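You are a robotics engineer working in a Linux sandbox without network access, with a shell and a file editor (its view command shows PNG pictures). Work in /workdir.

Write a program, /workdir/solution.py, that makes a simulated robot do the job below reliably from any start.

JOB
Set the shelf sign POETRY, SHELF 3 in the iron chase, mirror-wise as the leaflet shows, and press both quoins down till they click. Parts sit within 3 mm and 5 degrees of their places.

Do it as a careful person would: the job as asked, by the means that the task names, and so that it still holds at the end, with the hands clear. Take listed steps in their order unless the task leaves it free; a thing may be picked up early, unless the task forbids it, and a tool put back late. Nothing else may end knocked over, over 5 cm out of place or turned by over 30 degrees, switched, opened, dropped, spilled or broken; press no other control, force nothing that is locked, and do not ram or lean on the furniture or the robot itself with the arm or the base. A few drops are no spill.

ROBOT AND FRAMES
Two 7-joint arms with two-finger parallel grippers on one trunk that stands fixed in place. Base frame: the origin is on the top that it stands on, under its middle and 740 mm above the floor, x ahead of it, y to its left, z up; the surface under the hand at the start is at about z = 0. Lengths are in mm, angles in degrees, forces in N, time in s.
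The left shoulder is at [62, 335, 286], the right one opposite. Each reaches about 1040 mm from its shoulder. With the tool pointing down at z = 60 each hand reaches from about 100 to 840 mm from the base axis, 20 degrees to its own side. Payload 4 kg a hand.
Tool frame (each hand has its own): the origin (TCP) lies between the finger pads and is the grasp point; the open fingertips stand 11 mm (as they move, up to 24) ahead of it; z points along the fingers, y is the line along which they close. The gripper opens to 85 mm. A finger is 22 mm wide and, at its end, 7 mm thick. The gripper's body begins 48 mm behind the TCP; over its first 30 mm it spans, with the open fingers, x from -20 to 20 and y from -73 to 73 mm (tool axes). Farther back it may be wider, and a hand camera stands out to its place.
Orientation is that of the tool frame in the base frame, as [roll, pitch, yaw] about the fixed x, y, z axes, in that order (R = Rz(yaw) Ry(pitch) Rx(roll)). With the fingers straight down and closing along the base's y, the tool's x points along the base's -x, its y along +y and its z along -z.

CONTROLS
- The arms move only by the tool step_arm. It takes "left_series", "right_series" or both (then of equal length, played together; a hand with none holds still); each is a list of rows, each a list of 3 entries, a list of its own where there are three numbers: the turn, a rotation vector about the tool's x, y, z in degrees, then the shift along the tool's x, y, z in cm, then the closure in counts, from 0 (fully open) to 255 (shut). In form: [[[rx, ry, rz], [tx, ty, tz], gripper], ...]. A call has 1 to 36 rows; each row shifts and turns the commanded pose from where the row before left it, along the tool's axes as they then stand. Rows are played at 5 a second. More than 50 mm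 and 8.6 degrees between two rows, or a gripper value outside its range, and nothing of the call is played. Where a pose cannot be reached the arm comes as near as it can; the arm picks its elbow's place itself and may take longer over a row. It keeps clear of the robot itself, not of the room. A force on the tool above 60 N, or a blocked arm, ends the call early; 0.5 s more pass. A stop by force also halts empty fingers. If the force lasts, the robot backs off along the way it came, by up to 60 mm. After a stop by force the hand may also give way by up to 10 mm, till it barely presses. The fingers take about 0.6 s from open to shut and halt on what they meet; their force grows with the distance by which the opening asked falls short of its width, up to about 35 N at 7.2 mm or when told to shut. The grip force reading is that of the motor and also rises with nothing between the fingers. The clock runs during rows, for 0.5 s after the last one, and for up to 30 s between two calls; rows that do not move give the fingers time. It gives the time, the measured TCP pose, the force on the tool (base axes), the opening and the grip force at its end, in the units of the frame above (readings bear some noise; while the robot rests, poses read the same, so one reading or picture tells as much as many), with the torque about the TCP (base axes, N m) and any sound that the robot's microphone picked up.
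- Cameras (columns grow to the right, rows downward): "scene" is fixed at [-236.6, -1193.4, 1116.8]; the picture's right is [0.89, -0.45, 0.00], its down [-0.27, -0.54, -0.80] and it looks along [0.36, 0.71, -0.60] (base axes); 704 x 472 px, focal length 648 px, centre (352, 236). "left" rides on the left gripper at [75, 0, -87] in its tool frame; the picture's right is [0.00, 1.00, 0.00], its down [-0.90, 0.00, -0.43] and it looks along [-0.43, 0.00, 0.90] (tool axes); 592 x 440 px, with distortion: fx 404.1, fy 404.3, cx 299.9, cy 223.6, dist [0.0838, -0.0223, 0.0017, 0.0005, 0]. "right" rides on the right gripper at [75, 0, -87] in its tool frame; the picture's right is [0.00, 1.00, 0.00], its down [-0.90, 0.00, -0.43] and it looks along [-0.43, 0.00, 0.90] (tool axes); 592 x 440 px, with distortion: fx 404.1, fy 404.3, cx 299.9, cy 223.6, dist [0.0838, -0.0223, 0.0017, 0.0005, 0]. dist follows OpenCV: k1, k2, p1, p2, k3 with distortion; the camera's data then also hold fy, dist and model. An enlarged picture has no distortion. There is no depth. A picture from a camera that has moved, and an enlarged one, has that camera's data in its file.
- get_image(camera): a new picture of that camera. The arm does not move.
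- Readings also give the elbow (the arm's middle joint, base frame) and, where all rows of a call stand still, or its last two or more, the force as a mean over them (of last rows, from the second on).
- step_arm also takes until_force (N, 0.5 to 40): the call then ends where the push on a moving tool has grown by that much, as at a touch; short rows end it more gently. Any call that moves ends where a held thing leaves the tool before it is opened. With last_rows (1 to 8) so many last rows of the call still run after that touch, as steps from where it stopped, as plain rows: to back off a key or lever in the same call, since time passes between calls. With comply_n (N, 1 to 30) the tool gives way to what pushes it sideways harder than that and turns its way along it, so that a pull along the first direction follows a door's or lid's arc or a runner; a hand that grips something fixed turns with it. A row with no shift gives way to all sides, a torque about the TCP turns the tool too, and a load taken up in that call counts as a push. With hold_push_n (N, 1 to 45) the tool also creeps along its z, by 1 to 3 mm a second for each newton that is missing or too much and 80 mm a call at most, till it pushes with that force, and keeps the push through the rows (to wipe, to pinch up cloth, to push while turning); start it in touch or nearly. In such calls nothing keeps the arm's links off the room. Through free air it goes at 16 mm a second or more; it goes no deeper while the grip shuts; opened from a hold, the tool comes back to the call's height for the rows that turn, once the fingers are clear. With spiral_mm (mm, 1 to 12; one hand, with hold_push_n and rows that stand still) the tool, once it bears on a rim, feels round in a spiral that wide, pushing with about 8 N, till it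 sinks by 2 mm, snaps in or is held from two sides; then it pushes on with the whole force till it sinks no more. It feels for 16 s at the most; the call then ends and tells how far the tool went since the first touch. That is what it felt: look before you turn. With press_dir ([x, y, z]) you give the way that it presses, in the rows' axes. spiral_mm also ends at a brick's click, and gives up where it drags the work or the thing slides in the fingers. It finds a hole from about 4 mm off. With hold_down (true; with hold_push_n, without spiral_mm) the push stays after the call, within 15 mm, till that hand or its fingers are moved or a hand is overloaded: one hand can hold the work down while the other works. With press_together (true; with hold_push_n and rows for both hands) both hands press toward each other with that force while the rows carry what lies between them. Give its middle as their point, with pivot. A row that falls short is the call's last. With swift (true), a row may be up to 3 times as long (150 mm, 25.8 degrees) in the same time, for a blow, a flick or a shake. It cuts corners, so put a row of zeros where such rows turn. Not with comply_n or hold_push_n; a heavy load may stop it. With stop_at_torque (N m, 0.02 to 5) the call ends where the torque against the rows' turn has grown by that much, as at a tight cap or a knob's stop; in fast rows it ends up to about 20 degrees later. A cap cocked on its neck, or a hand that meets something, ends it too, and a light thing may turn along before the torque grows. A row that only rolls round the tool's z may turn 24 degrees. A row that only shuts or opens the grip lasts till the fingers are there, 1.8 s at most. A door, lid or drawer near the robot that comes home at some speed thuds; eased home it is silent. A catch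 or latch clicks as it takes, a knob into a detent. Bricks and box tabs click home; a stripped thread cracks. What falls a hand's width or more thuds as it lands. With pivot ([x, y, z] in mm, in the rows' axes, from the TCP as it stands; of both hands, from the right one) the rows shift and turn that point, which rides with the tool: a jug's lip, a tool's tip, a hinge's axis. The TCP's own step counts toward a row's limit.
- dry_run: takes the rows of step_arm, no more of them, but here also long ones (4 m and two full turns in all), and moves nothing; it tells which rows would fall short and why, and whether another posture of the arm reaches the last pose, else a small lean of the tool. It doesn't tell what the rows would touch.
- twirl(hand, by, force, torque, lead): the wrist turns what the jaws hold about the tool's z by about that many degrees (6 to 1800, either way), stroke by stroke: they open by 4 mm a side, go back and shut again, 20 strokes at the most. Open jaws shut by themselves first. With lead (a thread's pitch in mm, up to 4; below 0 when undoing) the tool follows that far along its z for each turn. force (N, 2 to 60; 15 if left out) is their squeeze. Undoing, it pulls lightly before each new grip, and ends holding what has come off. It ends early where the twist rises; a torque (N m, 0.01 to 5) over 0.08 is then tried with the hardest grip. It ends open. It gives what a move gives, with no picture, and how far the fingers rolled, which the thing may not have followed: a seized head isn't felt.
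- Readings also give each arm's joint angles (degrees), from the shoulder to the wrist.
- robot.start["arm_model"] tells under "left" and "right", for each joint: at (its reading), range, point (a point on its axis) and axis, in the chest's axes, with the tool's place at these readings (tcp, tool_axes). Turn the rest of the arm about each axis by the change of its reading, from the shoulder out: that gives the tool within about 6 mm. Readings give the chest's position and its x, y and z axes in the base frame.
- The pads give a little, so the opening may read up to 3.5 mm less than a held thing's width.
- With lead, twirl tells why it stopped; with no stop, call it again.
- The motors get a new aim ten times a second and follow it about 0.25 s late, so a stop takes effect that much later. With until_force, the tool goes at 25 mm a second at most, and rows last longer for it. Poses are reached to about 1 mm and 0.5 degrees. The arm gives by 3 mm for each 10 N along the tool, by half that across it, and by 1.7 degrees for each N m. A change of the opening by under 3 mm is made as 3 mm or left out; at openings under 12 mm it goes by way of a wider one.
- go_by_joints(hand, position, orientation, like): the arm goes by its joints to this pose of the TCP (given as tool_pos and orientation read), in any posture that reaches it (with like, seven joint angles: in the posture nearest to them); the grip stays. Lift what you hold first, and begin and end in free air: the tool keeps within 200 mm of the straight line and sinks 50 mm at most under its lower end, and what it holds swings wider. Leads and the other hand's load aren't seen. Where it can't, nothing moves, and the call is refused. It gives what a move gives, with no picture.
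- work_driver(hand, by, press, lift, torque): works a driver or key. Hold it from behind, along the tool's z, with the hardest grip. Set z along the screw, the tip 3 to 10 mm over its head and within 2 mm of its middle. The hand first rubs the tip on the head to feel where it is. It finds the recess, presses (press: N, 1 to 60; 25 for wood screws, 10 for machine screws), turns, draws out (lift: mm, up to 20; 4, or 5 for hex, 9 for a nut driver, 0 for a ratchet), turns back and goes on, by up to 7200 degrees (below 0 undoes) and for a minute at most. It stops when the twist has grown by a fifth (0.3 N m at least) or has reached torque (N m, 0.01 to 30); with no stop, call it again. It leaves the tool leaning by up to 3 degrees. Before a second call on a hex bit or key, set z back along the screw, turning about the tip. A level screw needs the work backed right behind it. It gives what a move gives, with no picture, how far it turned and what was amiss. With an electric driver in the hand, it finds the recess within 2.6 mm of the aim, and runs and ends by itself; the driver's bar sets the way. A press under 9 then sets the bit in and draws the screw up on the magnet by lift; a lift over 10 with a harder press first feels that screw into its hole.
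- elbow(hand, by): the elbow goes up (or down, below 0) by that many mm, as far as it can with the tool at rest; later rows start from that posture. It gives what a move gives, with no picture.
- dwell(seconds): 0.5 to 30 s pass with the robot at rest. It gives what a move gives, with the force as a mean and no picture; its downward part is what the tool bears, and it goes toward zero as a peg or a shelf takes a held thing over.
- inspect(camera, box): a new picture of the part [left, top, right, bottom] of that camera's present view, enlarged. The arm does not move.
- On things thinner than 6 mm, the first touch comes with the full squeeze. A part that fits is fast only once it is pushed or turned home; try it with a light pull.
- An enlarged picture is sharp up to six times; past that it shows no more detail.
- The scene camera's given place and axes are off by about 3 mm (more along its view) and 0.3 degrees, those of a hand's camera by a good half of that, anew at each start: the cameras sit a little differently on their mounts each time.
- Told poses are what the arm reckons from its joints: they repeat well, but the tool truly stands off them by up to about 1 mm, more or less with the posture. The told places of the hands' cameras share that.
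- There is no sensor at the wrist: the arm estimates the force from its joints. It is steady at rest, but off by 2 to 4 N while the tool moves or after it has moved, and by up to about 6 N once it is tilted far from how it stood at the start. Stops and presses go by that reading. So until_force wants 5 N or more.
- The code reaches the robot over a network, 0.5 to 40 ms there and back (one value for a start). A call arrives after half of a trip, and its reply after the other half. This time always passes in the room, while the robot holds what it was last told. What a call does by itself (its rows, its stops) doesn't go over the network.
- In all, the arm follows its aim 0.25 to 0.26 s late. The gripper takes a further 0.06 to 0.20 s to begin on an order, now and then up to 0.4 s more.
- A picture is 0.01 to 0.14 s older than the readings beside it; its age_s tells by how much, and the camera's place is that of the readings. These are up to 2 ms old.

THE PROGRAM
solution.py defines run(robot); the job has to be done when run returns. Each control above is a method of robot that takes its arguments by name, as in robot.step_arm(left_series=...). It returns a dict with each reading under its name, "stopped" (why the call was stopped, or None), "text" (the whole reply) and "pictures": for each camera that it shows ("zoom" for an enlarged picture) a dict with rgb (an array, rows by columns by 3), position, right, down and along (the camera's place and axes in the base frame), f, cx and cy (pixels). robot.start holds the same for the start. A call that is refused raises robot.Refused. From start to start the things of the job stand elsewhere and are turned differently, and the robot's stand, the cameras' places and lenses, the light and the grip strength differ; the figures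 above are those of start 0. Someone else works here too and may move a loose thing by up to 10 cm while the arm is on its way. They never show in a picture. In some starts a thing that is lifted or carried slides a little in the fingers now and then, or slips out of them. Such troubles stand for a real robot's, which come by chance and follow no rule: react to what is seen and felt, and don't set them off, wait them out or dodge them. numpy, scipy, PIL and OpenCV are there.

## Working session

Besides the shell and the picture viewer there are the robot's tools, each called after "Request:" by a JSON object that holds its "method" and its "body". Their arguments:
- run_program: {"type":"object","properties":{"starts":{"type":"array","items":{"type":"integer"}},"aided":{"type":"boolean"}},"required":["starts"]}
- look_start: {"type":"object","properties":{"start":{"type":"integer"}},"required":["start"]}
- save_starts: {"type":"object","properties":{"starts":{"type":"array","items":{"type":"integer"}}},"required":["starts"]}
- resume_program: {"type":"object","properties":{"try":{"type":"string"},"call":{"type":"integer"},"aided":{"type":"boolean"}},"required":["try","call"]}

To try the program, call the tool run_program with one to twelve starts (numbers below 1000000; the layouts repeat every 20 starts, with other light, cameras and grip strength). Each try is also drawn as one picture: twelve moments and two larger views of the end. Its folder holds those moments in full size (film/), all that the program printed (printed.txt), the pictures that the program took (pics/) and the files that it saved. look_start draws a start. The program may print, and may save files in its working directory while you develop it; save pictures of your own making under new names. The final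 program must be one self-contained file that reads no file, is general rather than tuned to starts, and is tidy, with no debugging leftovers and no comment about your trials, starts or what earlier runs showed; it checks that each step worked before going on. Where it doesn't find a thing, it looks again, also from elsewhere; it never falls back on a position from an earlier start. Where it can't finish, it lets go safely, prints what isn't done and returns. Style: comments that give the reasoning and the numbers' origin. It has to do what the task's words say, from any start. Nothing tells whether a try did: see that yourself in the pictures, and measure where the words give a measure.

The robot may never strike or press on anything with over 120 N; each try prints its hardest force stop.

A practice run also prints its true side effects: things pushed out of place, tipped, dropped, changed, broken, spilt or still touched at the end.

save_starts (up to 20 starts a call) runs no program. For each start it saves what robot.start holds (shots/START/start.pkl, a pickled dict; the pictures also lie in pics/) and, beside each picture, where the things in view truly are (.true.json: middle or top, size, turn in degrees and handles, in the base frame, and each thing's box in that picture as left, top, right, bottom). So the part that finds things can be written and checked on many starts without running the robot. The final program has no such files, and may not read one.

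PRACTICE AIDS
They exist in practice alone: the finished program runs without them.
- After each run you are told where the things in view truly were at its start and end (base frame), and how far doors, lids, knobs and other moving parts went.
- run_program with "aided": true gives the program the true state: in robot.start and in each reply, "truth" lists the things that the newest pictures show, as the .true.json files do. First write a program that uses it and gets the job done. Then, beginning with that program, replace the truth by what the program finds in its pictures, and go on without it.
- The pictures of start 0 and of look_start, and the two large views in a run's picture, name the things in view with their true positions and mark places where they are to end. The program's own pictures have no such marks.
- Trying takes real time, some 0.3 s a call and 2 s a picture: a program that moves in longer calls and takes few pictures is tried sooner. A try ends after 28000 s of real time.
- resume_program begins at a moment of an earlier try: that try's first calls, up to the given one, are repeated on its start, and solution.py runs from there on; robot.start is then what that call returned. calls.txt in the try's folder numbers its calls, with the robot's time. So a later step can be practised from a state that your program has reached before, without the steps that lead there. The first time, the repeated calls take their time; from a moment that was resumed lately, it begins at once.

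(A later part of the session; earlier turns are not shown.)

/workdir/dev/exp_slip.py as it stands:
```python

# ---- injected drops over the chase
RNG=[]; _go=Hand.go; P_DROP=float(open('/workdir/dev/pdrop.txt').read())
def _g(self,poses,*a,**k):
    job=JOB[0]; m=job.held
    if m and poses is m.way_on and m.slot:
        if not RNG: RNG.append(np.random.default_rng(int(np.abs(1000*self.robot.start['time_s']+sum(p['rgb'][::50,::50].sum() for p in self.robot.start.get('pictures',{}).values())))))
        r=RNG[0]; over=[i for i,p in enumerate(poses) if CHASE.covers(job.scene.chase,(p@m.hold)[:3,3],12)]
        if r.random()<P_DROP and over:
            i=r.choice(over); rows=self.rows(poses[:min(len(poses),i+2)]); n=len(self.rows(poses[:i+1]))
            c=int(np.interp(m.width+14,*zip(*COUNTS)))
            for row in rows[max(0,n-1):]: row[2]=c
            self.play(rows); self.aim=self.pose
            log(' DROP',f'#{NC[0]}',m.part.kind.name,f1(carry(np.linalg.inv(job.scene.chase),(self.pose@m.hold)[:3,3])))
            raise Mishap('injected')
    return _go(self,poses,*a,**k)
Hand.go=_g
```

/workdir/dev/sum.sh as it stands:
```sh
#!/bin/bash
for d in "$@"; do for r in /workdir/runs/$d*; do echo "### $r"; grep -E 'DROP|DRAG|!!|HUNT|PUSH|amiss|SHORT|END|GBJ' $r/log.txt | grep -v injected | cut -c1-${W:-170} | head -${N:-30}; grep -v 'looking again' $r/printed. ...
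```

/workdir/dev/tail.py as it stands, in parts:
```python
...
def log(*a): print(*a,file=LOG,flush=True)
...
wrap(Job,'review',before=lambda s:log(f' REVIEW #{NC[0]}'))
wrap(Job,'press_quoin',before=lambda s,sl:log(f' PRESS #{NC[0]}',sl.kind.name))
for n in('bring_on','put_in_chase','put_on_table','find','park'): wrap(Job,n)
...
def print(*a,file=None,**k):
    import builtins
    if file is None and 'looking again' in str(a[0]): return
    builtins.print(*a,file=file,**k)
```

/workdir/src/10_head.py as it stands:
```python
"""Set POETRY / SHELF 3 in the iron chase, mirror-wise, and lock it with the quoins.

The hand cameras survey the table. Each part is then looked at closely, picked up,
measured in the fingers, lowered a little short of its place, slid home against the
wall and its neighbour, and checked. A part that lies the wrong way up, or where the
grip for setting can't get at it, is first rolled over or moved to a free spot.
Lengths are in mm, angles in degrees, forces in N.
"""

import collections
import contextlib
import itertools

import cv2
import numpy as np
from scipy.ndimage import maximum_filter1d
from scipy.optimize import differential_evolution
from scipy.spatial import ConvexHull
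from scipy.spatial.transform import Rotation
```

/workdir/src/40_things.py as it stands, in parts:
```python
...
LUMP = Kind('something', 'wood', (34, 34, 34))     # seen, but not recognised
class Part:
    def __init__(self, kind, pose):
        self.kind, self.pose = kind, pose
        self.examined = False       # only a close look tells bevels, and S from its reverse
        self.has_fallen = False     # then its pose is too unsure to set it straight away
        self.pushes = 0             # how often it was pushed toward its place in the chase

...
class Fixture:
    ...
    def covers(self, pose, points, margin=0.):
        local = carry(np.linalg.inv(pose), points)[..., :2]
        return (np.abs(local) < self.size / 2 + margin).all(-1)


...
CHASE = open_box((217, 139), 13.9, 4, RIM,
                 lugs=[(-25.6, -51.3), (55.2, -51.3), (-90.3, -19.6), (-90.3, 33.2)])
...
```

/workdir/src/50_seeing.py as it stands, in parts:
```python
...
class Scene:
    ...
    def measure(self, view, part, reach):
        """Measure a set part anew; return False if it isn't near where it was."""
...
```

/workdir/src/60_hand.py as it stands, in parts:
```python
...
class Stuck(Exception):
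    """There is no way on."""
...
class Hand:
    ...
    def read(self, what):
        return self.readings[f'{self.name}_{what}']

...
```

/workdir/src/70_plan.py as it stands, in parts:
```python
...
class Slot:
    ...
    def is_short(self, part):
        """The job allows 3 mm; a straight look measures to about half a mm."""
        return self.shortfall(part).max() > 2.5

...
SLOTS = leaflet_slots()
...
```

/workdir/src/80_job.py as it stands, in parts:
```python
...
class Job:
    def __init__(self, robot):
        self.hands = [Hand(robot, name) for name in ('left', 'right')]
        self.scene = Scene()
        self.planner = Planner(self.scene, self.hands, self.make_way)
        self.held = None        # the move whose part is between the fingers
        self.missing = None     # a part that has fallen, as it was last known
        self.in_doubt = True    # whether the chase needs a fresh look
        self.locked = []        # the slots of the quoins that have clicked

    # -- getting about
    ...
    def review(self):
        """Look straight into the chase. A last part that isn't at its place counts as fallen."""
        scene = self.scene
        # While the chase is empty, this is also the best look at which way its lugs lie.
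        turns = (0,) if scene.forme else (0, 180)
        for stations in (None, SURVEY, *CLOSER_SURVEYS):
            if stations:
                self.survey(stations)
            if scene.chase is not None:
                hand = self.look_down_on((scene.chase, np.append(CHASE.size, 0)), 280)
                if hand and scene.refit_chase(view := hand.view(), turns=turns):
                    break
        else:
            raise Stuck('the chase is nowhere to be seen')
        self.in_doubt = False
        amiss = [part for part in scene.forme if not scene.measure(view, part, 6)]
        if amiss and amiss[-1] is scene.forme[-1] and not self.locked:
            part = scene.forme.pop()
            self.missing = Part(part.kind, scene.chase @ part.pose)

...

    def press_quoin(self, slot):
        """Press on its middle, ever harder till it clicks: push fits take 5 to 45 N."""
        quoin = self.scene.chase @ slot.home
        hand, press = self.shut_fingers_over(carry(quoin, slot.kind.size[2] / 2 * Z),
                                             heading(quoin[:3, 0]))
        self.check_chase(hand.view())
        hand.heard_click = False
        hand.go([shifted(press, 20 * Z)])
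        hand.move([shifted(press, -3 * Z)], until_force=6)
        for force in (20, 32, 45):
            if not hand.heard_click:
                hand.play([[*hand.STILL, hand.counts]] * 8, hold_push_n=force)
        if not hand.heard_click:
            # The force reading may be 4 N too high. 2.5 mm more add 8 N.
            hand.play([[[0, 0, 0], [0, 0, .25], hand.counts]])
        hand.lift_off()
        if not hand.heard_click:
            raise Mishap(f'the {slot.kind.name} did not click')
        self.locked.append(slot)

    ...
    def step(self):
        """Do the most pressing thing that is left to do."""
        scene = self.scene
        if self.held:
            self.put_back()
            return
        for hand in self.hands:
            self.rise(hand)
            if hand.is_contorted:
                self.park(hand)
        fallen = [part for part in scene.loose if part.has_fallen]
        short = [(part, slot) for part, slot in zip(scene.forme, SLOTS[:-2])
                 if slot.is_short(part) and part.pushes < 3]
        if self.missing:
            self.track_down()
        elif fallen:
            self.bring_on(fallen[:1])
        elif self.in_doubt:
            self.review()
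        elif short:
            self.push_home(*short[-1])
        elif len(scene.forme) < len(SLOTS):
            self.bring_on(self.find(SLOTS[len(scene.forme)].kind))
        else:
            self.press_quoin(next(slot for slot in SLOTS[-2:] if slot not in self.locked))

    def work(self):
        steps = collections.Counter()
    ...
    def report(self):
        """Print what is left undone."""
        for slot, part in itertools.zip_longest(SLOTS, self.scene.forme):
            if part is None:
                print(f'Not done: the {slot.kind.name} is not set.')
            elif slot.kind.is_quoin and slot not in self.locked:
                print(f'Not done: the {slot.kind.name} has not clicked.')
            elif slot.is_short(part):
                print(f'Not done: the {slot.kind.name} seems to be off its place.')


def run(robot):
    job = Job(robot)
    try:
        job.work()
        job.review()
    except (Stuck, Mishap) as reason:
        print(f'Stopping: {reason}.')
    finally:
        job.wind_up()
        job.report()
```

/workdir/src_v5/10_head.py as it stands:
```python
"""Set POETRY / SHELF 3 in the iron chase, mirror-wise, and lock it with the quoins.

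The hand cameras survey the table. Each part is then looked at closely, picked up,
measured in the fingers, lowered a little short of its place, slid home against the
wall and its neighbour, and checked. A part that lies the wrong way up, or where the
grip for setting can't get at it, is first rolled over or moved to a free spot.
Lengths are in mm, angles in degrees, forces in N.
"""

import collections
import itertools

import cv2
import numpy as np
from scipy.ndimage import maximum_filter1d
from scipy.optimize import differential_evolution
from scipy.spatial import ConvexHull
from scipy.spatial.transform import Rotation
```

```bash
cd /workdir && python3 - <<'E'
p='src/80_job.py'; s=open(p).read()
s=s.replace('''        self.in_doubt = False
        amiss =''','''        self.in_doubt = False
        # A gleam on the iron may pass for a lump. A lost part would be sought and seen anew.
        scene.loose = [part for part in scene.loose
                       if part.kind is not LUMP or not CHASE.covers(scene.chase, part.place)]
        amiss =''')
open(p,'w').write(s)
p='dev/exp_slip.py'; s=open(p).read()
s=s.replace("P_DROP=float(open('/workdir/dev/pdrop.txt').read())","P_DROP,FROM=map(float,open('/workdir/dev/pdrop.txt').read().split()); DONE=set()")
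s=s.replace("if r.random()<P_DROP and over:","n0=len(job.scene.forme)\n        if r.random()<P_DROP and over and n0>=FROM and n0 not in DONE:\n            DONE.add(n0)")
open(p,'w').write(s)
E
echo 0.4 13 > dev/pdrop.txt; cp -r src src_v6; python3 dev/build.py dev/tail.py dev/exp_slip.py
```

```text
2246 lines
```

Request:
{"method": "run_program", "body": {"starts": [59,60,61,62,63,64]}}

```text
start 59: the program ran to its end; ended at 1291 s after 981 calls; force stops 0; side effects: none; picture: runs/036_start59/film.png
truly, at the start (base frame, mm): iron chase middle [359.0, 36.0, 8.0], turned -87.0 degrees; narrow quad middle [230.0, 93.0, 9.0], turned 121.0 degrees; letter p block middle [327.0, -172.0, 12.0], turned 152.0 degrees; letter o block middle [86.0, -117.0, 12.0], turned 119.0 degrees; letter e block middle [529.0, 242.0, 12.0], turned 174.0 degrees; letter t block middle [434.0, -467.0, 12.0], turned -4.0 degrees; letter r block middle [583.0, -318.0, 12.0], turned -86.0 degrees; letter y block middle [266.0, -141.0, 12.0], turned 119.0 degrees; narrow quad middle [417.0, -327.0, 15.0], turned 28.0 degrees; long reglet middle [141.0, 168.0, 9.0], turned 118.0 degrees; letter s block middle [474.0, -22.0, 12.0], turned -73.0 degrees; letter h block middle [189.0, 303.0, 12.0], turned 77.0 degrees; letter e block middle [308.0, 336.0, 12.0], turned -127.0 degrees; letter l block middle [406.0, 368.0, 18.0], turned 171.0 degrees; letter f block middle [296.0, 251.0, 12.0], turned -102.0 degrees; word space block middle [479.0, 122.0, 9.0], turned -77.0 degrees
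truly, at the end (base frame, mm): iron chase middle [359.0, 36.0, 8.0], turned -87.0 degrees; narrow quad middle [402.0, -51.0, 13.0], turned 93.0 degrees; letter p block middle [401.0, -34.0, 16.0], turned -87.0 degrees; letter o block middle [400.0, -11.0, 16.0], turned 93.0 degrees; letter e block middle [352.0, -2.0, 16.0], turned -87.0 degrees; letter t block middle [398.0, 32.0, 16.0], turned -87.0 degrees; letter r block middle [397.0, 54.0, 16.0], turned -87.0 degrees; letter y block middle [396.0, 78.0, 16.0], turned -87.0 degrees; narrow quad middle [395.0, 96.0, 13.0], turned -87.0 degrees; long reglet middle [327.0, 19.0, 13.0], turned -87.0 degrees; letter s block middle [354.0, -48.0, 16.0], turned -87.0 degrees; letter h block middle [353.0, -24.0, 16.0], turned -87.0 degrees; letter e block middle [399.0, 11.0, 16.0], turned -87.0 degrees; letter l block middle [351.0, 17.0, 16.0], turned -87.0 degrees; letter f block middle [350.0, 36.0, 16.0], turned -87.0 degrees; word space block middle [349.0, 62.0, 13.0], turned -87.0 degrees

start 60: the program ran to its end; ended at 1064 s after 798 calls; force stops 0; side effects: none; picture: runs/036_start60/film.png
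truly, at the start (base frame, mm): iron chase middle [365.0, 130.0, 8.0], turned -90.0 degrees; narrow quad middle [153.0, 169.0, 9.0], turned 36.0 degrees; letter p block middle [201.0, -149.0, 12.0], turned -122.0 degrees; letter o block middle [149.0, 113.0, 12.0], turned 93.0 degrees; letter e block middle [616.0, 404.0, 12.0], turned 86.0 degrees; letter t block middle [249.0, 217.0, 12.0], turned -47.0 degrees; letter r block middle [391.0, -201.0, 18.0], turned 149.0 degrees; letter y block middle [472.0, -232.0, 18.0], turned 132.0 degrees; narrow quad middle [347.0, -337.0, 9.0], turned 157.0 degrees; long reglet middle [487.0, 105.0, 9.0], turned -94.0 degrees; letter s block middle [592.0, -138.0, 12.0], turned -76.0 degrees; letter h block middle [534.0, 329.0, 12.0], turned -173.0 degrees; letter e block middle [276.0, 362.0, 12.0], turned 168.0 degrees; letter l block middle [201.0, 279.0, 12.0], turned -17.0 degrees; letter f block middle [348.0, 597.0, 12.0], turned -57.0 degrees; word space block middle [485.0, 238.0, 9.0], turned -165.0 degrees
truly, at the end (base frame, mm): iron chase middle [365.0, 130.0, 8.0], turned -90.0 degrees; narrow quad middle [404.0, 188.0, 13.0], turned 90.0 degrees; letter p block middle [404.0, 58.0, 16.0], turned -90.0 degrees; letter o block middle [404.0, 81.0, 16.0], turned 90.0 degrees; letter e block middle [356.0, 93.0, 16.0], turned -90.0 degrees; letter t block middle [404.0, 124.0, 16.0], turned -90.0 degrees; letter r block middle [404.0, 147.0, 16.0], turned -90.0 degrees; letter y block middle [404.0, 170.0, 16.0], turned -90.0 degrees; narrow quad middle [404.0, 41.0, 13.0], turned -90.0 degrees; long reglet middle [380.0, 115.0, 13.0], turned -90.0 degrees; letter s block middle [356.0, 47.0, 16.0],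 turned -90.0 degrees; letter h block middle [356.0, 71.0, 16.0], turned -90.0 degrees; letter e block middle [404.0, 104.0, 16.0], turned -90.0 degrees; letter l block middle [356.0, 112.0, 16.0], turned -90.0 degrees; letter f block middle [356.0, 131.0, 16.0], turned -90.0 degrees; word space block middle [356.0, 157.0, 13.0], turned -90.0 degrees

start 61: the program ran to its end; ended at 834 s after 643 calls; force stops 0; side effects: none; picture: runs/036_start61/film.png
truly, at the start (base frame, mm): iron chase middle [382.0, -33.0, 8.0], turned -85.0 degrees; narrow quad middle [543.0, 288.0, 9.0], turned -159.0 degrees; letter p block middle [264.0, -411.0, 12.0], turned 40.0 degrees; letter o block middle [173.0, -291.0, 12.0], turned 81.0 degrees; letter e block middle [215.0, 162.0, 12.0], turned 93.0 degrees; letter t block middle [531.0, -175.0, 12.0], turned -178.0 degrees; letter r block middle [305.0, -349.0, 12.0], turned -1.0 degrees; letter y block middle [447.0, -380.0, 18.0], turned -40.0 degrees; narrow quad middle [539.0, -342.0, 9.0], turned 51.0 degrees; long reglet middle [165.0, -8.0, 9.0], turned -167.0 degrees; letter s block middle [234.0, -323.0, 12.0], turned 163.0 degrees; letter h block middle [360.0, 462.0, 12.0], turned 134.0 degrees; letter e block middle [512.0, 117.0, 12.0], turned -143.0 degrees; letter l block middle [434.0, 190.0, 18.0], turned -16.0 degrees; letter f block middle [254.0, 413.0, 12.0], turned 100.0 degrees; word space block middle [260.0, 66.0, 9.0], turned 66.0 degrees
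truly, at the end (base frame, mm): iron chase middle [383.0, -33.0, 8.0], turned -85.0 degrees; narrow quad middle [429.0, -118.0, 13.0], turned 95.0 degrees; letter p block middle [428.0, -101.0, 16.0], turned -85.0 degrees; letter o block middle [426.0, -78.0, 16.0], turned 95.0 degrees; letter e block middle [424.0, -56.0, 16.0], turned -85.0 degrees; letter t block middle [422.0, -35.0, 16.0], turned -85.0 degrees; letter r block middle [420.0, -13.0, 16.0], turned -85.0 degrees; letter y block middle [418.0, 11.0, 16.0], turned -85.0 degrees; narrow quad middle [416.0, 28.0, 13.0], turned 95.0 degrees; long reglet middle [351.0, -51.0, 13.0], turned -85.0 degrees; letter s block middle [381.0, -117.0, 16.0], turned -85.0 degrees; letter h block middle [379.0, -93.0, 16.0], turned -85.0 degrees; letter e block middle [377.0, -71.0, 16.0], turned -85.0 degrees; letter l block middle [375.0, -52.0, 16.0], turned -85.0 degrees; letter f block middle [373.0, -33.0, 16.0], turned -85.0 degrees; word space block middle [371.0, -7.0, 13.0], turned -85.0 degrees

start 62: the program ran to its end; ended at 988 s after 747 calls; force stops 0; side effects: none; picture: runs/036_start62/film.png
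truly, at the start (base frame, mm): iron chase middle [375.0, 86.0, 8.0], turned -95.0 degrees; narrow quad middle [640.0, 379.0, 9.0], turned -11.0 degrees; letter p block middle [258.0, -178.0, 12.0], turned 42.0 degrees; letter o block middle [462.0, -276.0, 18.0], turned 8.0 degrees; letter e block middle [522.0, 204.0, 12.0], turned 147.0 degrees; letter t block middle [313.0, -195.0, 12.0], turned 71.0 degrees; letter r block middle [245.0, -31.0, 12.0], turned 134.0 degrees; letter y block middle [249.0, 61.0, 12.0], turned 175.0 degrees; narrow quad middle [192.0, -283.0, 9.0], turned 138.0 degrees; long reglet middle [495.0, 86.0, 9.0], turned -89.0 degrees; letter s block middle [575.0, -262.0, 12.0], turned -154.0 degrees; letter h block middle [298.0, 536.0, 12.0], turned -167.0 degrees; letter e block middle [197.0, 336.0, 12.0], turned 163.0 degrees; letter l block middle [382.0, 424.0, 18.0], turned -54.0 degrees; letter f block middle [444.0, 377.0, 18.0], turned -111.0 degrees; word space block middle [144.0, 217.0, 9.0], turned 143.0 degrees
truly, at the end (base frame, mm): iron chase middle [375.0, 86.0, 8.0], turned -95.0 degrees; narrow quad middle [419.0, 141.0, 13.0], turned -95.0 degrees; letter p block middle [407.0, 11.0, 16.0], turned -95.0 degrees; letter o block middle [409.0, 34.0, 16.0], turned 85.0 degrees; letter e block middle [363.0, 50.0, 16.0], turned -95.0 degrees; letter t block middle [413.0, 77.0, 16.0], turned -95.0 degrees; letter r block middle [415.0, 99.0, 16.0], turned -95.0 degrees; letter y block middle [418.0, 123.0, 16.0], turned -95.0 degrees; narrow quad middle [406.0, -6.0, 13.0], turned 85.0 degrees; long reglet middle [389.0, 70.0, 13.0], turned -95.0 degrees; letter s block middle [358.0, 4.0, 16.0], turned -95.0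 degrees; letter h block middle [361.0, 28.0, 16.0], turned -95.0 degrees; letter e block middle [411.0, 56.0, 16.0], turned -95.0 degrees; letter l block middle [364.0, 69.0, 16.0], turned -95.0 degrees; letter f block middle [366.0, 88.0, 16.0], turned -95.0 degrees; word space block middle [368.0, 114.0, 13.0], turned -95.0 degrees

start 63: the program ran to its end; ended at 901 s after 756 calls; force stops 0; side effects: none; picture: runs/036_start63/film.png
truly, at the start (base frame, mm): iron chase middle [365.0, 30.0, 8.0], turned -90.0 degrees; narrow quad middle [202.0, 152.0, 9.0], turned 30.0 degrees; letter p block middle [171.0, -219.0, 12.0], turned -82.0 degrees; letter o block middle [517.0, -426.0, 12.0], turned -168.0 degrees; letter e block middle [309.0, 331.0, 12.0], turned 55.0 degrees; letter t block middle [257.0, -321.0, 12.0], turned -112.0 degrees; letter r block middle [475.0, -311.0, 18.0], turned 136.0 degrees; letter y block middle [488.0, -154.0, 18.0], turned 167.0 degrees; narrow quad middle [410.0, -171.0, 15.0], turned 96.0 degrees; long reglet middle [472.0, 78.0, 9.0], turned -90.0 degrees; letter s block middle [472.0, -73.0, 12.0], turned 146.0 degrees; letter h block middle [544.0, 345.0, 12.0], turned 103.0 degrees; letter e block middle [459.0, 325.0, 18.0], turned -74.0 degrees; letter l block middle [406.0, 365.0, 18.0], turned -104.0 degrees; letter f block middle [332.0, 167.0, 12.0], turned 118.0 degrees; word space block middle [260.0, 262.0, 9.0], turned -155.0 degrees
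truly, at the end (base frame, mm): iron chase middle [365.0, 30.0, 8.0], turned -90.0 degrees; narrow quad middle [404.0, 88.0, 13.0], turned 90.0 degrees; letter p block middle [404.0, -42.0, 16.0], turned -90.0 degrees; letter o block middle [404.0, -19.0, 16.0], turned -90.0 degrees; letter e block middle [404.0, 4.0, 16.0], turned -90.0 degrees; letter t block middle [404.0, 24.0, 16.0], turned -90.0 degrees; letter r block middle [404.0, 47.0, 16.0], turned -90.0 degrees; letter y block middle [404.0, 70.0, 16.0], turned -90.0 degrees; narrow quad middle [404.0, -59.0, 13.0], turned 90.0 degrees; long reglet middle [380.0, 15.0, 13.0], turned -90.0 degrees; letter s block middle [356.0, -54.0, 16.0], turned -90.0 degrees; letter h block middle [356.0, -30.0, 16.0], turned -90.0 degrees; letter e block middle [356.0, -7.0, 16.0], turned -90.0 degrees; letter l block middle [356.0, 12.0, 16.0], turned -90.0 degrees; letter f block middle [356.0, 31.0, 16.0], turned -90.0 degrees; word space block middle [356.0, 57.0, 13.0], turned -90.0 degrees

start 64: the program ran to its end; ended at 967 s after 756 calls; force stops 0; side effects: none; picture: runs/036_start64/film.png
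truly, at the start (base frame, mm): iron chase middle [366.0, -13.0, 8.0], turned -90.0 degrees; narrow quad middle [228.0, 185.0, 9.0], turned -158.0 degrees; letter p block middle [555.0, -326.0, 12.0], turned -162.0 degrees; letter o block middle [526.0, -103.0, 12.0], turned -99.0 degrees; letter e block middle [529.0, 170.0, 12.0], turned 47.0 degrees; letter t block middle [258.0, -211.0, 12.0], turned 12.0 degrees; letter r block middle [563.0, -268.0, 12.0], turned 73.0 degrees; letter y block middle [301.0, -296.0, 12.0], turned 25.0 degrees; narrow quad middle [152.0, -306.0, 9.0], turned -19.0 degrees; long reglet middle [478.0, -12.0, 9.0], turned -91.0 degrees; letter s block middle [618.0, -342.0, 12.0], turned -75.0 degrees; letter h block middle [462.0, 434.0, 12.0], turned -117.0 degrees; letter e block middle [234.0, 84.0, 12.0], turned 101.0 degrees; letter l block middle [197.0, 259.0, 12.0], turned -174.0 degrees; letter f block middle [172.0, 202.0, 12.0], turned -140.0 degrees; word space block middle [182.0, -90.0, 9.0], turned 164.0 degrees
truly, at the end (base frame, mm): iron chase middle [366.0, -13.0, 8.0], turned -90.0 degrees; narrow quad middle [405.0, -102.0, 13.0], turned -90.0 degrees; letter p block middle [405.0, -85.0, 16.0], turned -90.0 degrees; letter o block middle [405.0, -62.0, 16.0], turned -90.0 degrees; letter e block middle [357.0, -50.0, 16.0], turned -90.0 degrees; letter t block middle [405.0, -19.0, 16.0], turned -90.0 degrees; letter r block middle [405.0, 3.0, 16.0], turned -90.0 degrees; letter y block middle [405.0, 27.0, 16.0], turned -90.0 degrees; narrow quad middle [405.0, 45.0, 13.0], turned 90.0 degrees; long reglet middle [381.0, -28.0, 13.0], turned -90.0 degrees; letter s block middle [357.0, -97.0, 16.0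], turned -90.0 degrees; letter h block middle [357.0, -73.0, 16.0], turned -90.0 degrees; letter e block middle [405.0, -40.0, 16.0], turned -90.0 degrees; letter l block middle [357.0, -31.0, 16.0], turned -90.0 degrees; letter f block middle [357.0, -12.0, 16.0], turned -90.0 degrees; word space block middle [357.0, 14.0, 13.0], turned -90.0 degrees
```

```bash
cd /workdir; N=22 W=150 dev/sum.sh 036
```

```text
### /workdir/runs/036_start59
  !! pick_up #38 v11 Mishap the right hand stopped: stopped in row 2 (right hand): the held thing left the tool; the commanded pose is now the measure
 HUNT #39 v12-16 quad (416.8 -327.1 0.0) -> (393.7 -348.9 12.0)h92.6up(0.2 1.0 -0.0) 0.82(0.0 0.0)3.7
  !! bring_on #104 v24 Mishap the right hand stopped: stopped in row 5 (right hand): the held thing left the tool; the commanded pose is now the measu
 HUNT #105 v25-29 P (348.9 -141.4 0.0) -> (303.7 -144.9 11.5)h-49.3up(-0.0 -0.0 -1.0) 0.76(0.0 0.0)1.0
  !! pick_up #127 v30 Mishap the P is not where it was
 HUNT #131 v31-35 P (303.7 -144.9 0.0) -> (281.1 -199.2 11.5)h-42.1up(-0.0 -0.0 -1.0) 0.73(0.0 0.0)0.4
 HUNT #163 v38-42 P (249.4 -210.3 0.0) -> (250.2 -209.6 17.0)h-100.0up(1.0 -0.2 -0.0) 0.68(0.0 0.0)0.6
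 PUSH #365 long reglet (0.6 15.8)
 DROP #493 word space (-25.4 -9.4 64.8)
 HUNT #494 v101-105 word space (348.5 61.2 0.0) -> (390.6 109.5 25.2)h92.8up(-0.0 0.7 0.7) 0.85(0.0 0.0)0.5
 DROP #579 3 (49.5 -15.0 62.4)
 HUNT #580 v116-120 3 (346.6 -14.0 0.0) -> (299.2 -95.3 11.5)h113.5up(-0.0 -0.0 -1.0) 0.78(0.0 0.0)0.2
 HUNT #613 v123-127 3 (279.9 -120.7 0.0) -> (280.3 -119.8 11.5)h-64.5up(-0.0 -0.0 -1.0) 0.76(0.0 0.0)0.8
 HUNT #642 v129-133 3 (279.8 -149.9 0.0) -> (280.3 -149.4 17.0)h83.9up(1.0 -0.1 0.0) 0.74(0.0 0.0)0.7
 DROP #761 short reglet (-5.2 17.3 62.2)
 HUNT #762 v148-152 short reglet (376.4 41.2 0.0) -> (380.4 4.7 36.0)h130.7 0.76(0.0 0.0)0.4
 DROP #903 red quoin (15.0 -47.9 62.3)
 HUNT #904 v174-178 red quoin (312.4 17.2 0.0) -> (273.7 17.3 10.4)h87.6 0.88(0.0 0.0)0.1
== END call 979 t 1284.1 real 1132 locked 2
### /workdir/runs/036_start60
 PUSH #227 long reglet (0.7 16.2)
  !! pick_up #355 v70 Mishap the left hand stopped: stopped in row 2 (left hand): the held thing left the tool; the commanded pose is now the measured
 HUNT #356 v71-75 word space (485.5 238.3 0.0) -> (485.9 237.7 8.5)h14.5 0.76(0.0 0.0)0.5
 DROP #404 word space (-40.3 25.3 62.6)
 HUNT #405 v80-84 word space (390.5 171.2 0.0) -> (465.9 205.5 17.0)h86.2up(1.0 -0.1 -0.0) 0.69(0.0 0.0)0.2
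 DROP #471 3 (-18.0 25.7 62.7)
 HUNT #472 v93-97 3 (390.4 148.1 0.0) -> None 0.80(0.8 1.0)0.0
 HUNT #487 v98-102 3 (364.8 130.4 0.0) -> None 0.80(0.8 1.0)0.0
 DROP #564 long reglet (16.1 -33.4 65.6)
 HUNT #565 v119-123 long reglet (332.1 113.5 0.0) -> (411.7 123.5 35.6)h91.5 0.76(0.0 0.0)0.4
 DROP #630 short reglet (-72.0 8.2 64.7)
 HUNT #631 v132-136 short reglet (372.5 201.8 0.0) -> (378.5 230.1 23.1)h174.2 0.76(0.0 0.0)0.2
== END call 796 t 1057.2 real 951 locked 2
### /workdir/runs/036_start61
 PUSH #234 long reglet (0.3 16.3)
 DROP #362 word space (-46.7 -36.5 61.4)
 HUNT #363 v73-77 word space (341.4 9.2 0.0) -> (284.8 37.6 17.0)h84.7up(1.0 -0.1 -0.0) 0.74(0.0 0.0)0.3
== END call 641 t 821.0 real 743 locked 2
### /workdir/runs/036_start62
  !! bring_on #189 v39 Mishap the left hand stopped: stopped in row 11 (left hand): the held thing left the tool; the commanded pose is now the measur
 HUNT #190 v40-44 quad (442.5 279.6 0.0) -> (430.2 318.2 12.0)h-60.5up(-0.9 0.5 -0.0) 0.89(0.0 0.0)0.5
 PUSH #279 long reglet (0.4 15.4)
 DROP #431 3 (-53.2 -9.1 65.0)
 HUNT #432 v86-90 3 (371.3 140.1 0.0) -> (361.3 156.3 14.6)h135.8up(0.1 1.0 0.0) 0.85(0.0 0.0)0.2
 HUNT #464 v93-97 3 (249.3 149.4 0.0) -> (248.9 149.2 10.5)h-29.2up(0.4 0.9 0.0) 0.74(0.0 0.0)0.0
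 DROP #549 short reglet (-28.0 39.7 64.9)
 HUNT #550 v110-114 short reglet (417.3 109.9 0.0) -> (445.5 56.3 25.1)h36.3up(0.5 -0.8 -0.3) 0.80(0.0 0.0)0.3
== END call 745 t 981.1 real 887 locked 2
### /workdir/runs/036_start63
 PUSH #227 long reglet (0.3 16.2)
 DROP #351 F (2.0 -20.1 63.4)
 HUNT #352 v69-73 F (344.6 28.1 0.0) -> (321.1 35.1 21.0)h-90.4up(-1.0 0.0 -0.0) 0.74(0.0 0.0)0.0
 HUNT #386 v76-80 F (249.4 30.4 0.0) -> (249.5 30.9 17.0)h-149.6up(-0.5 0.9 0.0) 0.69(0.0 0.0)0.2
 DROP #472 3 (5.2 -7.9 63.1)
 HUNT #473 v92-96 3 (356.8 25.3 0.0) -> (354.5 -3.3 39.5)h-137.2 0.72(0.0 0.0)0.2
 DROP #607 blue quoin (-87.1 7.1 62.9)
 HUNT #608 v119-123 blue quoin (372.1 116.9 0.0) -> (374.7 106.1 27.6)h-1.4up(-0.0 -1.0 0.0) 0.87(0.0 0.0)0.5
== END call 754 t 894.1 real 827 locked 2
### /workdir/runs/036_start64
 PUSH #224 long reglet (0.4 16.1)
 DROP #358 word space (7.3 -47.9 61.2)
 HUNT #359 v71-75 word space (317.5 -19.6 0.0) -> (258.5 -55.4 17.0)h89.4up(1.0 -0.0 -0.0) 0.71(0.0 0.0)0.0
 DROP #426 3 (-54.2 -9.7 63.9)
 HUNT #427 v84-88 3 (355.7 41.9 0.0) -> (371.9 -20.4 39.4)h-104.3up(0.3 -0.0 1.0) 0.72(0.0 0.0)1.1
 DROP #565 blue quoin (-44.0 -136.8 57.2)
 HUNT #566 v111-115 blue quoin (229.4 29.6 0.0) -> (206.5 27.8 10.4)h92.7 0.84(0.0 0.0)0.3
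 DROP #656 red quoin (-31.6 -92.8 60.0)
 HUNT #657 v129-133 red quoin (273.0 19.0 0.0) -> (246.2 39.4 5.8)h71.8up(0.9 -0.3 0.0) 0.85(0.0 0.0)0.3
== END call 754 t 959.6 real 869 locked 2
```

```bash
cd /workdir; for r in runs/036*; do echo $r; grep forme $r/log.txt | tail -1 | python3 -c "
import sys,re
s=sys.stdin.read(); v=[list(map(float,x.split())) for x in re.findall(r'\(([^)]*)\)',s)]
print(len(v),'max mm',max((a*a+b*b)**.5 for a,b,c in v),'max deg',max(abs(c) for a,b,c in v))"; grep -c snap $r/log.txt; done; grep -n -A14 'DROP #471' runs/036_start60/log.txt | cut -c1-260; python3 dev/vv.py 036_start60 p 93 98
```

```text
runs/036_start59
20 max mm 1.3038404810405297 max deg 2.2
2
runs/036_start60
20 max mm 1.2 max deg 1.3
2
runs/036_start61
20 max mm 1.2083045973594573 max deg 1.8
2
runs/036_start62
20 max mm 1.3038404810405297 max deg 2.5
2
runs/036_start63
20 max mm 0.7071067811865475 max deg 2.1
2
runs/036_start64
20 max mm 1.414213562373095 max deg 2.4
2
156: DROP #471 3 (-18.0 25.7 62.7)
157-  !! bring_on #471 v92 Mishap injected
158- BACK #471
159- HUNT #472 v93-97 3 (390.4 148.1 0.0) -> None 0.80(0.8 1.0)0.0
160- HUNT #487 v98-102 3 (364.8 130.4 0.0) -> None 0.80(0.8 1.0)0.0
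161- REVIEW #502
162-   chase v103 0.80(0.7 -0.3)0.2
163-   forme qu(0.2 -0.2 0.1).91 P(-0.1 -0.2 0.3).78 O(0.0 -0.2 2.0).75 E(0.1 -0.0 -0.3).76 T(0.5 -0.1 -0.2).74 R(0.6 0.0 -1.3).72 Y(0.8 0.2 -0.1).79 qu(-0.2 0.2 0.9).89 lo(-0.3 -0.3 0.1).90 S(-0.2 -0.7 0.0).79 H(-0.2 -0.4 0.4).74 E(-0.3 -0.4 0.0).73 L(-0.4 -0
164- survey v111 chase (364.8 130.0 0.0)h-89.8 trays 2 7 N(390,376) short(278,-73) A(458,489) red q(239,58) 3(516,51) long (537,169) blue (187,387)
165- exam v112 3 (516.7 51.1 11.5)h19.7 -> ['3(517.9 51.7 11.5)h20.5*'] gone []
166- pick #538 v113 right (515.9 51.4 38.0)(20.8 0.0) -> (355.1 186.4 45.7)(-89.8 0.0) slot op 34.0 w34.0 fit 0.71(0.3 0.6)0.3
167-   hold 3 v114 0.73 sag -0.6
168-   chase v114 0.82(0.2 -0.3)0.1
169-   put (1.1 0.1 3.9) F [-3.6, 3.0, 0.2] op 34.0
170-   chase v115 0.81(0.1 -0.3)0.1
```

View /workdir/view/a.png

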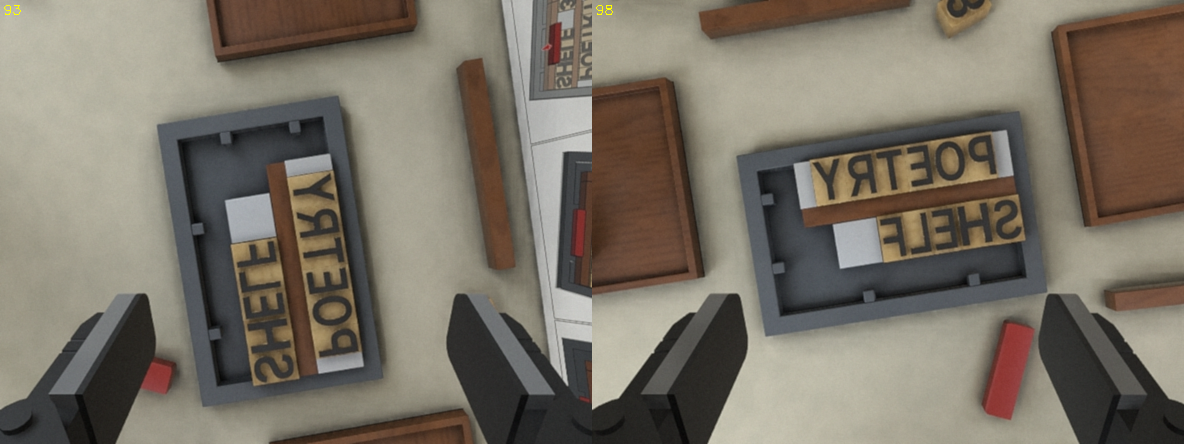

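```bash
cd /workdir && ls view pics | head -60
```

```text
pics:

view:
A.png
B.png
a.png
b.png
leaf.png
scenes0.png
scenes12.png
scenes18.png
scenes6.png
```

View /workdir/view/leaf.png

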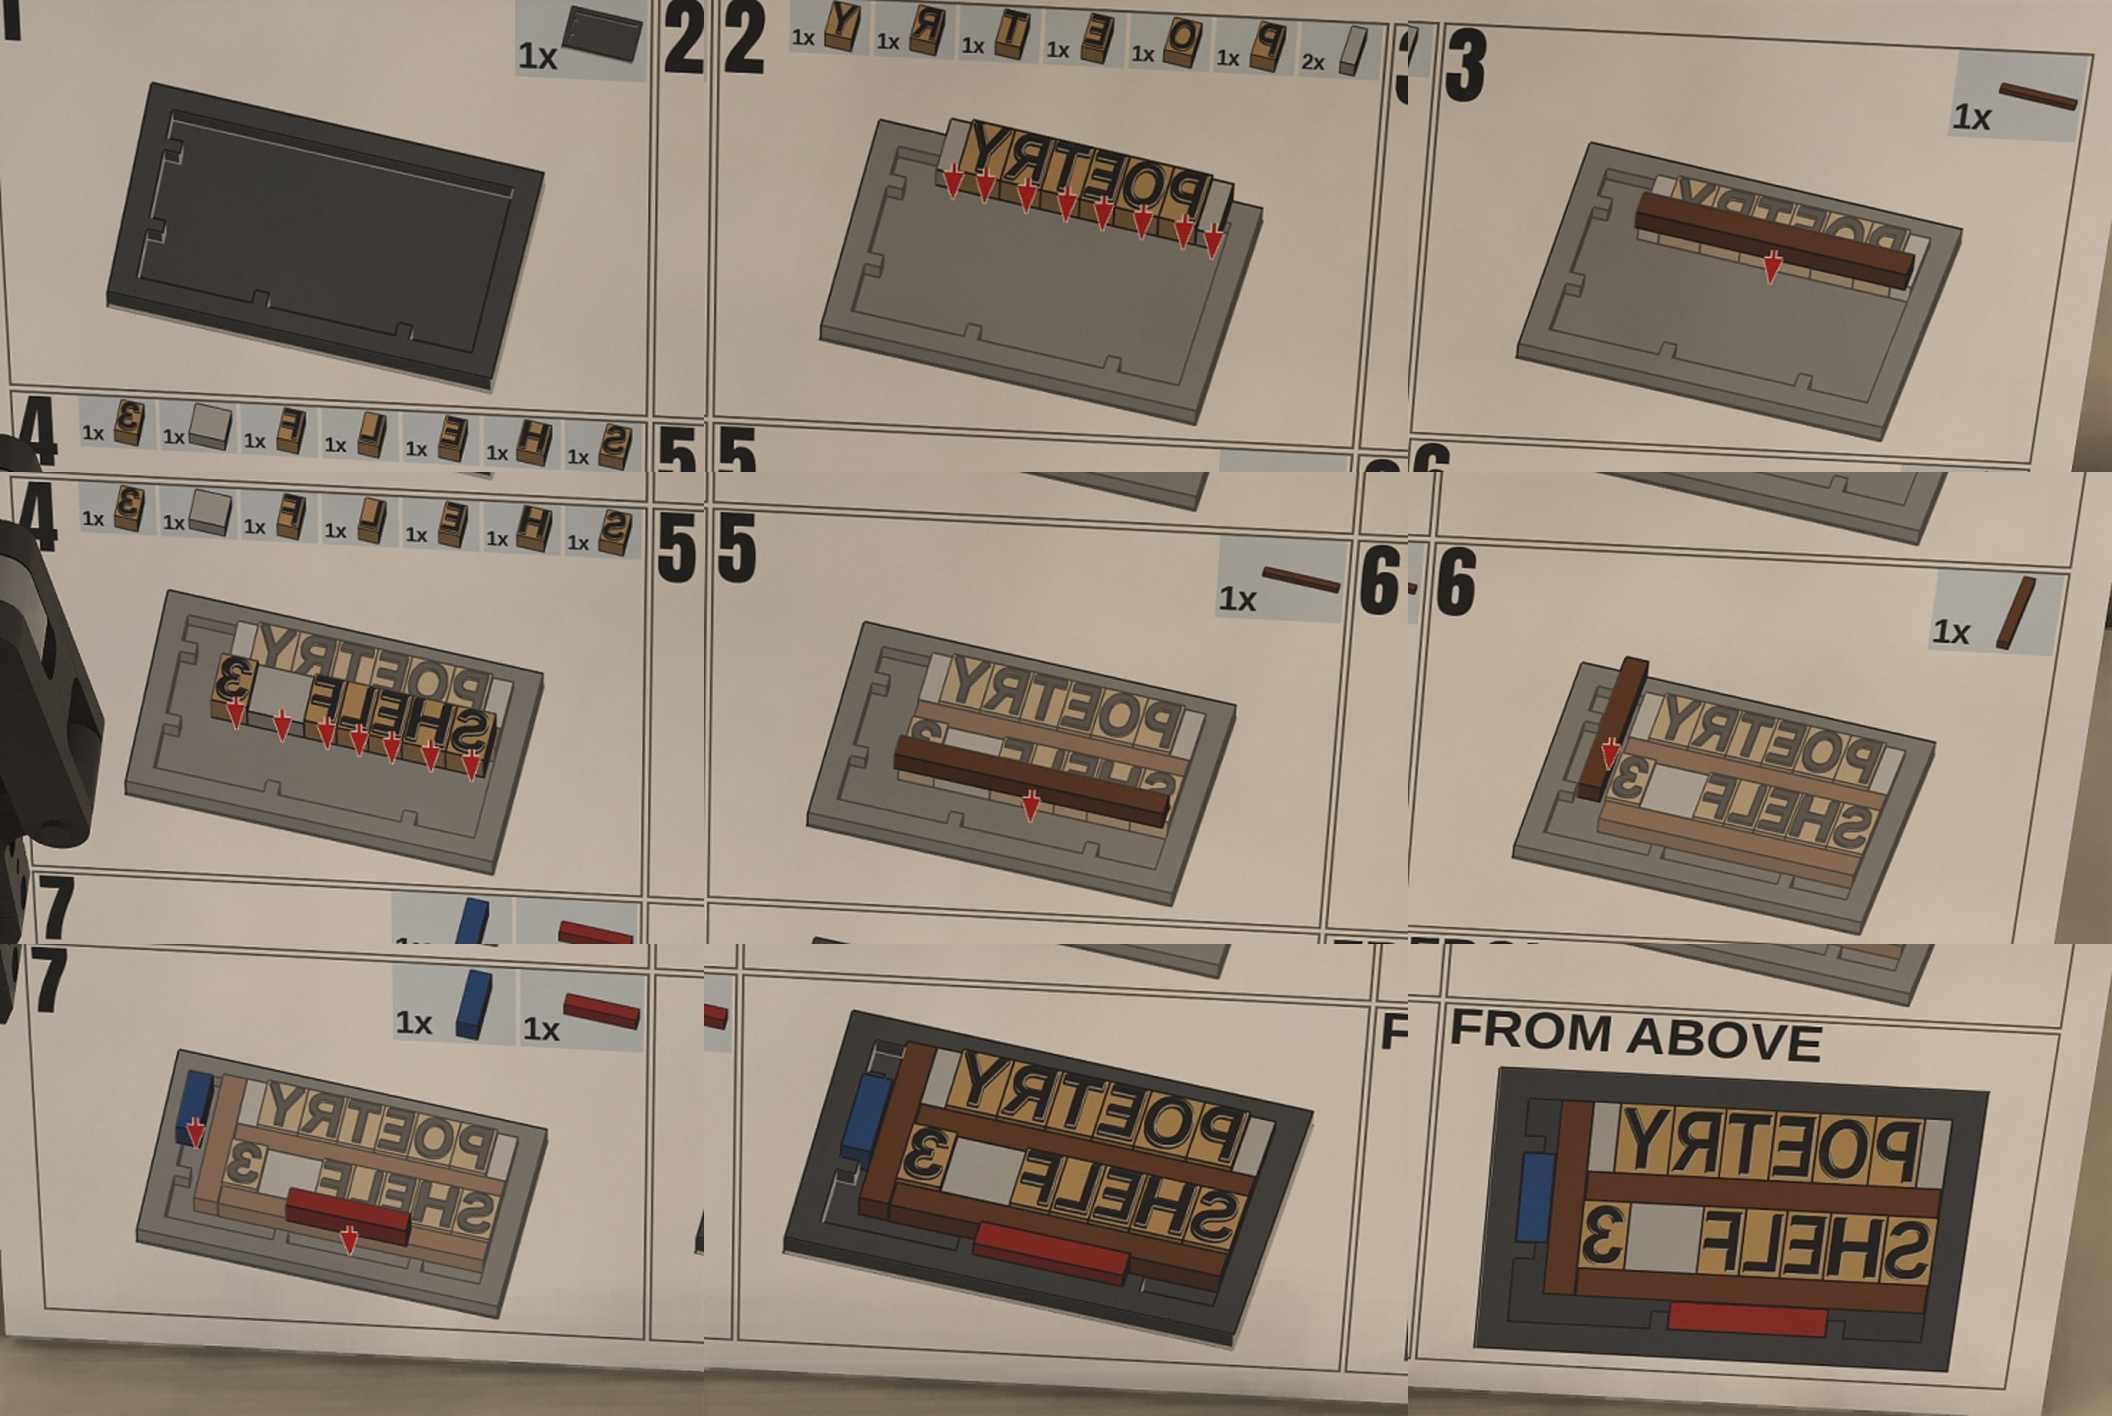

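```bash
cd /workdir && python3 - <<'E'
def sub(p,pairs):
    s=open(p).read()
    for a,b in pairs:
        assert s.count(a)==1,(p,a,s.count(a))
        s=s.replace(a,b)
    open(p,'w').write(s)
sub('src/10_head.py',[('''The hand cameras survey the table. Each part is then looked at closely, picked up,
measured in the fingers, lowered a little short of its place, slid home against the
wall and its neighbour, and checked. A part that lies the wrong way up, or where the
grip for setting can't get at it, is first rolled over or moved to a free spot.
Lengths are in mm, angles in degrees, forces in N.
''','''The hand cameras survey the table. In the leaflet's order, each part is then looked at
closely, picked up, measured in the fingers, lowered a little short of its place, slid
home against the wall and its neighbour, and checked; what is still short is pushed home.
Last, each quoin is pressed till it is heard to click, and the whole is looked over.

A part that has been moved or has fallen is sought anew. If it lies the wrong way up, or
where the grip for setting can't get at it, it is rolled over or taken to a free spot.

Lengths are in mm, angles in degrees, forces in N.
''')])
sub('src/80_job.py',[
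('''        self.locked = []        # the slots of the quoins that have clicked
''','''        self.amiss = []         # the set parts that the last such look did not find
        self.locked = []        # the slots of the quoins that have clicked
'''),
('''        amiss = [part for part in scene.forme if not scene.measure(view, part, 6)]
        if amiss and amiss[-1] is scene.forme[-1] and not self.locked:
''','''        self.amiss = [part for part in scene.forme if not scene.measure(view, part, 6)]
        if self.amiss and self.amiss[-1] is scene.forme[-1] and not self.locked:
'''),
('''    def press_quoin(self, slot):
        """Press on its middle, ever harder till it clicks: push fits take 5 to 45 N."""
        quoin = self.scene.chase @ slot.home
''','''    def press_quoin(self, part, slot):
        """Press on its middle, ever harder till it clicks: push fits take 5 to 45 N."""
        part.pushes += 1
        quoin = self.scene.chase @ slot.home
'''),
('''        short = [(part, slot) for part, slot in zip(scene.forme, SLOTS[:-2])
                 if slot.is_short(part) and part.pushes < 3]
''','''        # What three pushes don't mend is left, so that the rest still gets done.
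        pushable = [(part, slot) for part, slot in zip(scene.forme, SLOTS) if part.pushes < 3]
        short = [(part, slot) for part, slot in pushable
                 if not slot.kind.is_quoin and slot.is_short(part)]
        quoins = [(part, slot) for part, slot in pushable
                  if slot.kind.is_quoin and slot not in self.locked]
'''),
('''        else:
            self.press_quoin(next(slot for slot in SLOTS[-2:] if slot not in self.locked))
''','''        elif quoins:
            self.press_quoin(*quoins[0])
        else:
            raise Stuck('a quoin will not click')
'''),
('''            elif slot.is_short(part):
''','''            elif part in self.amiss or slot.is_short(part):
'''),
('''    except (Stuck, Mishap) as reason:''','''    except (Stuck, Mishap, robot.Refused) as reason:'''),
])
sub('src/40_things.py',[("# how often it was pushed toward its place in the chase","# how often it was pushed home, or down, in the chase")])
sub('dev/tail.py',[("before=lambda s,sl:log(f' PRESS","before=lambda s,p,sl:log(f' PRESS")])
E
python3 dev/build.py; awk 'length>100{print FILENAME":"FNR": "length}' src/*.py; grep -n '.\{101,\}' src/*.py
```

```text
2123 lines
src/70_plan.py:224: 102
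src/70_plan.py:264: 101
src/80_job.py:258: 103
src/70_plan.py:224:        gaps = [clearance([(frame(spot), np.array([1, 1, 60]))], obstacles, wanted) for spot in spots]
src/70_plan.py:264:                    puts = itertools.islice(self.puts_on_table(move, aim, slot, obstacles), 0, 40, 8)
src/80_job.py:258:            move.width = np.clip(hand.read('opening'), part.kind.size.min() - RELIEF, move.opening - 5)
```

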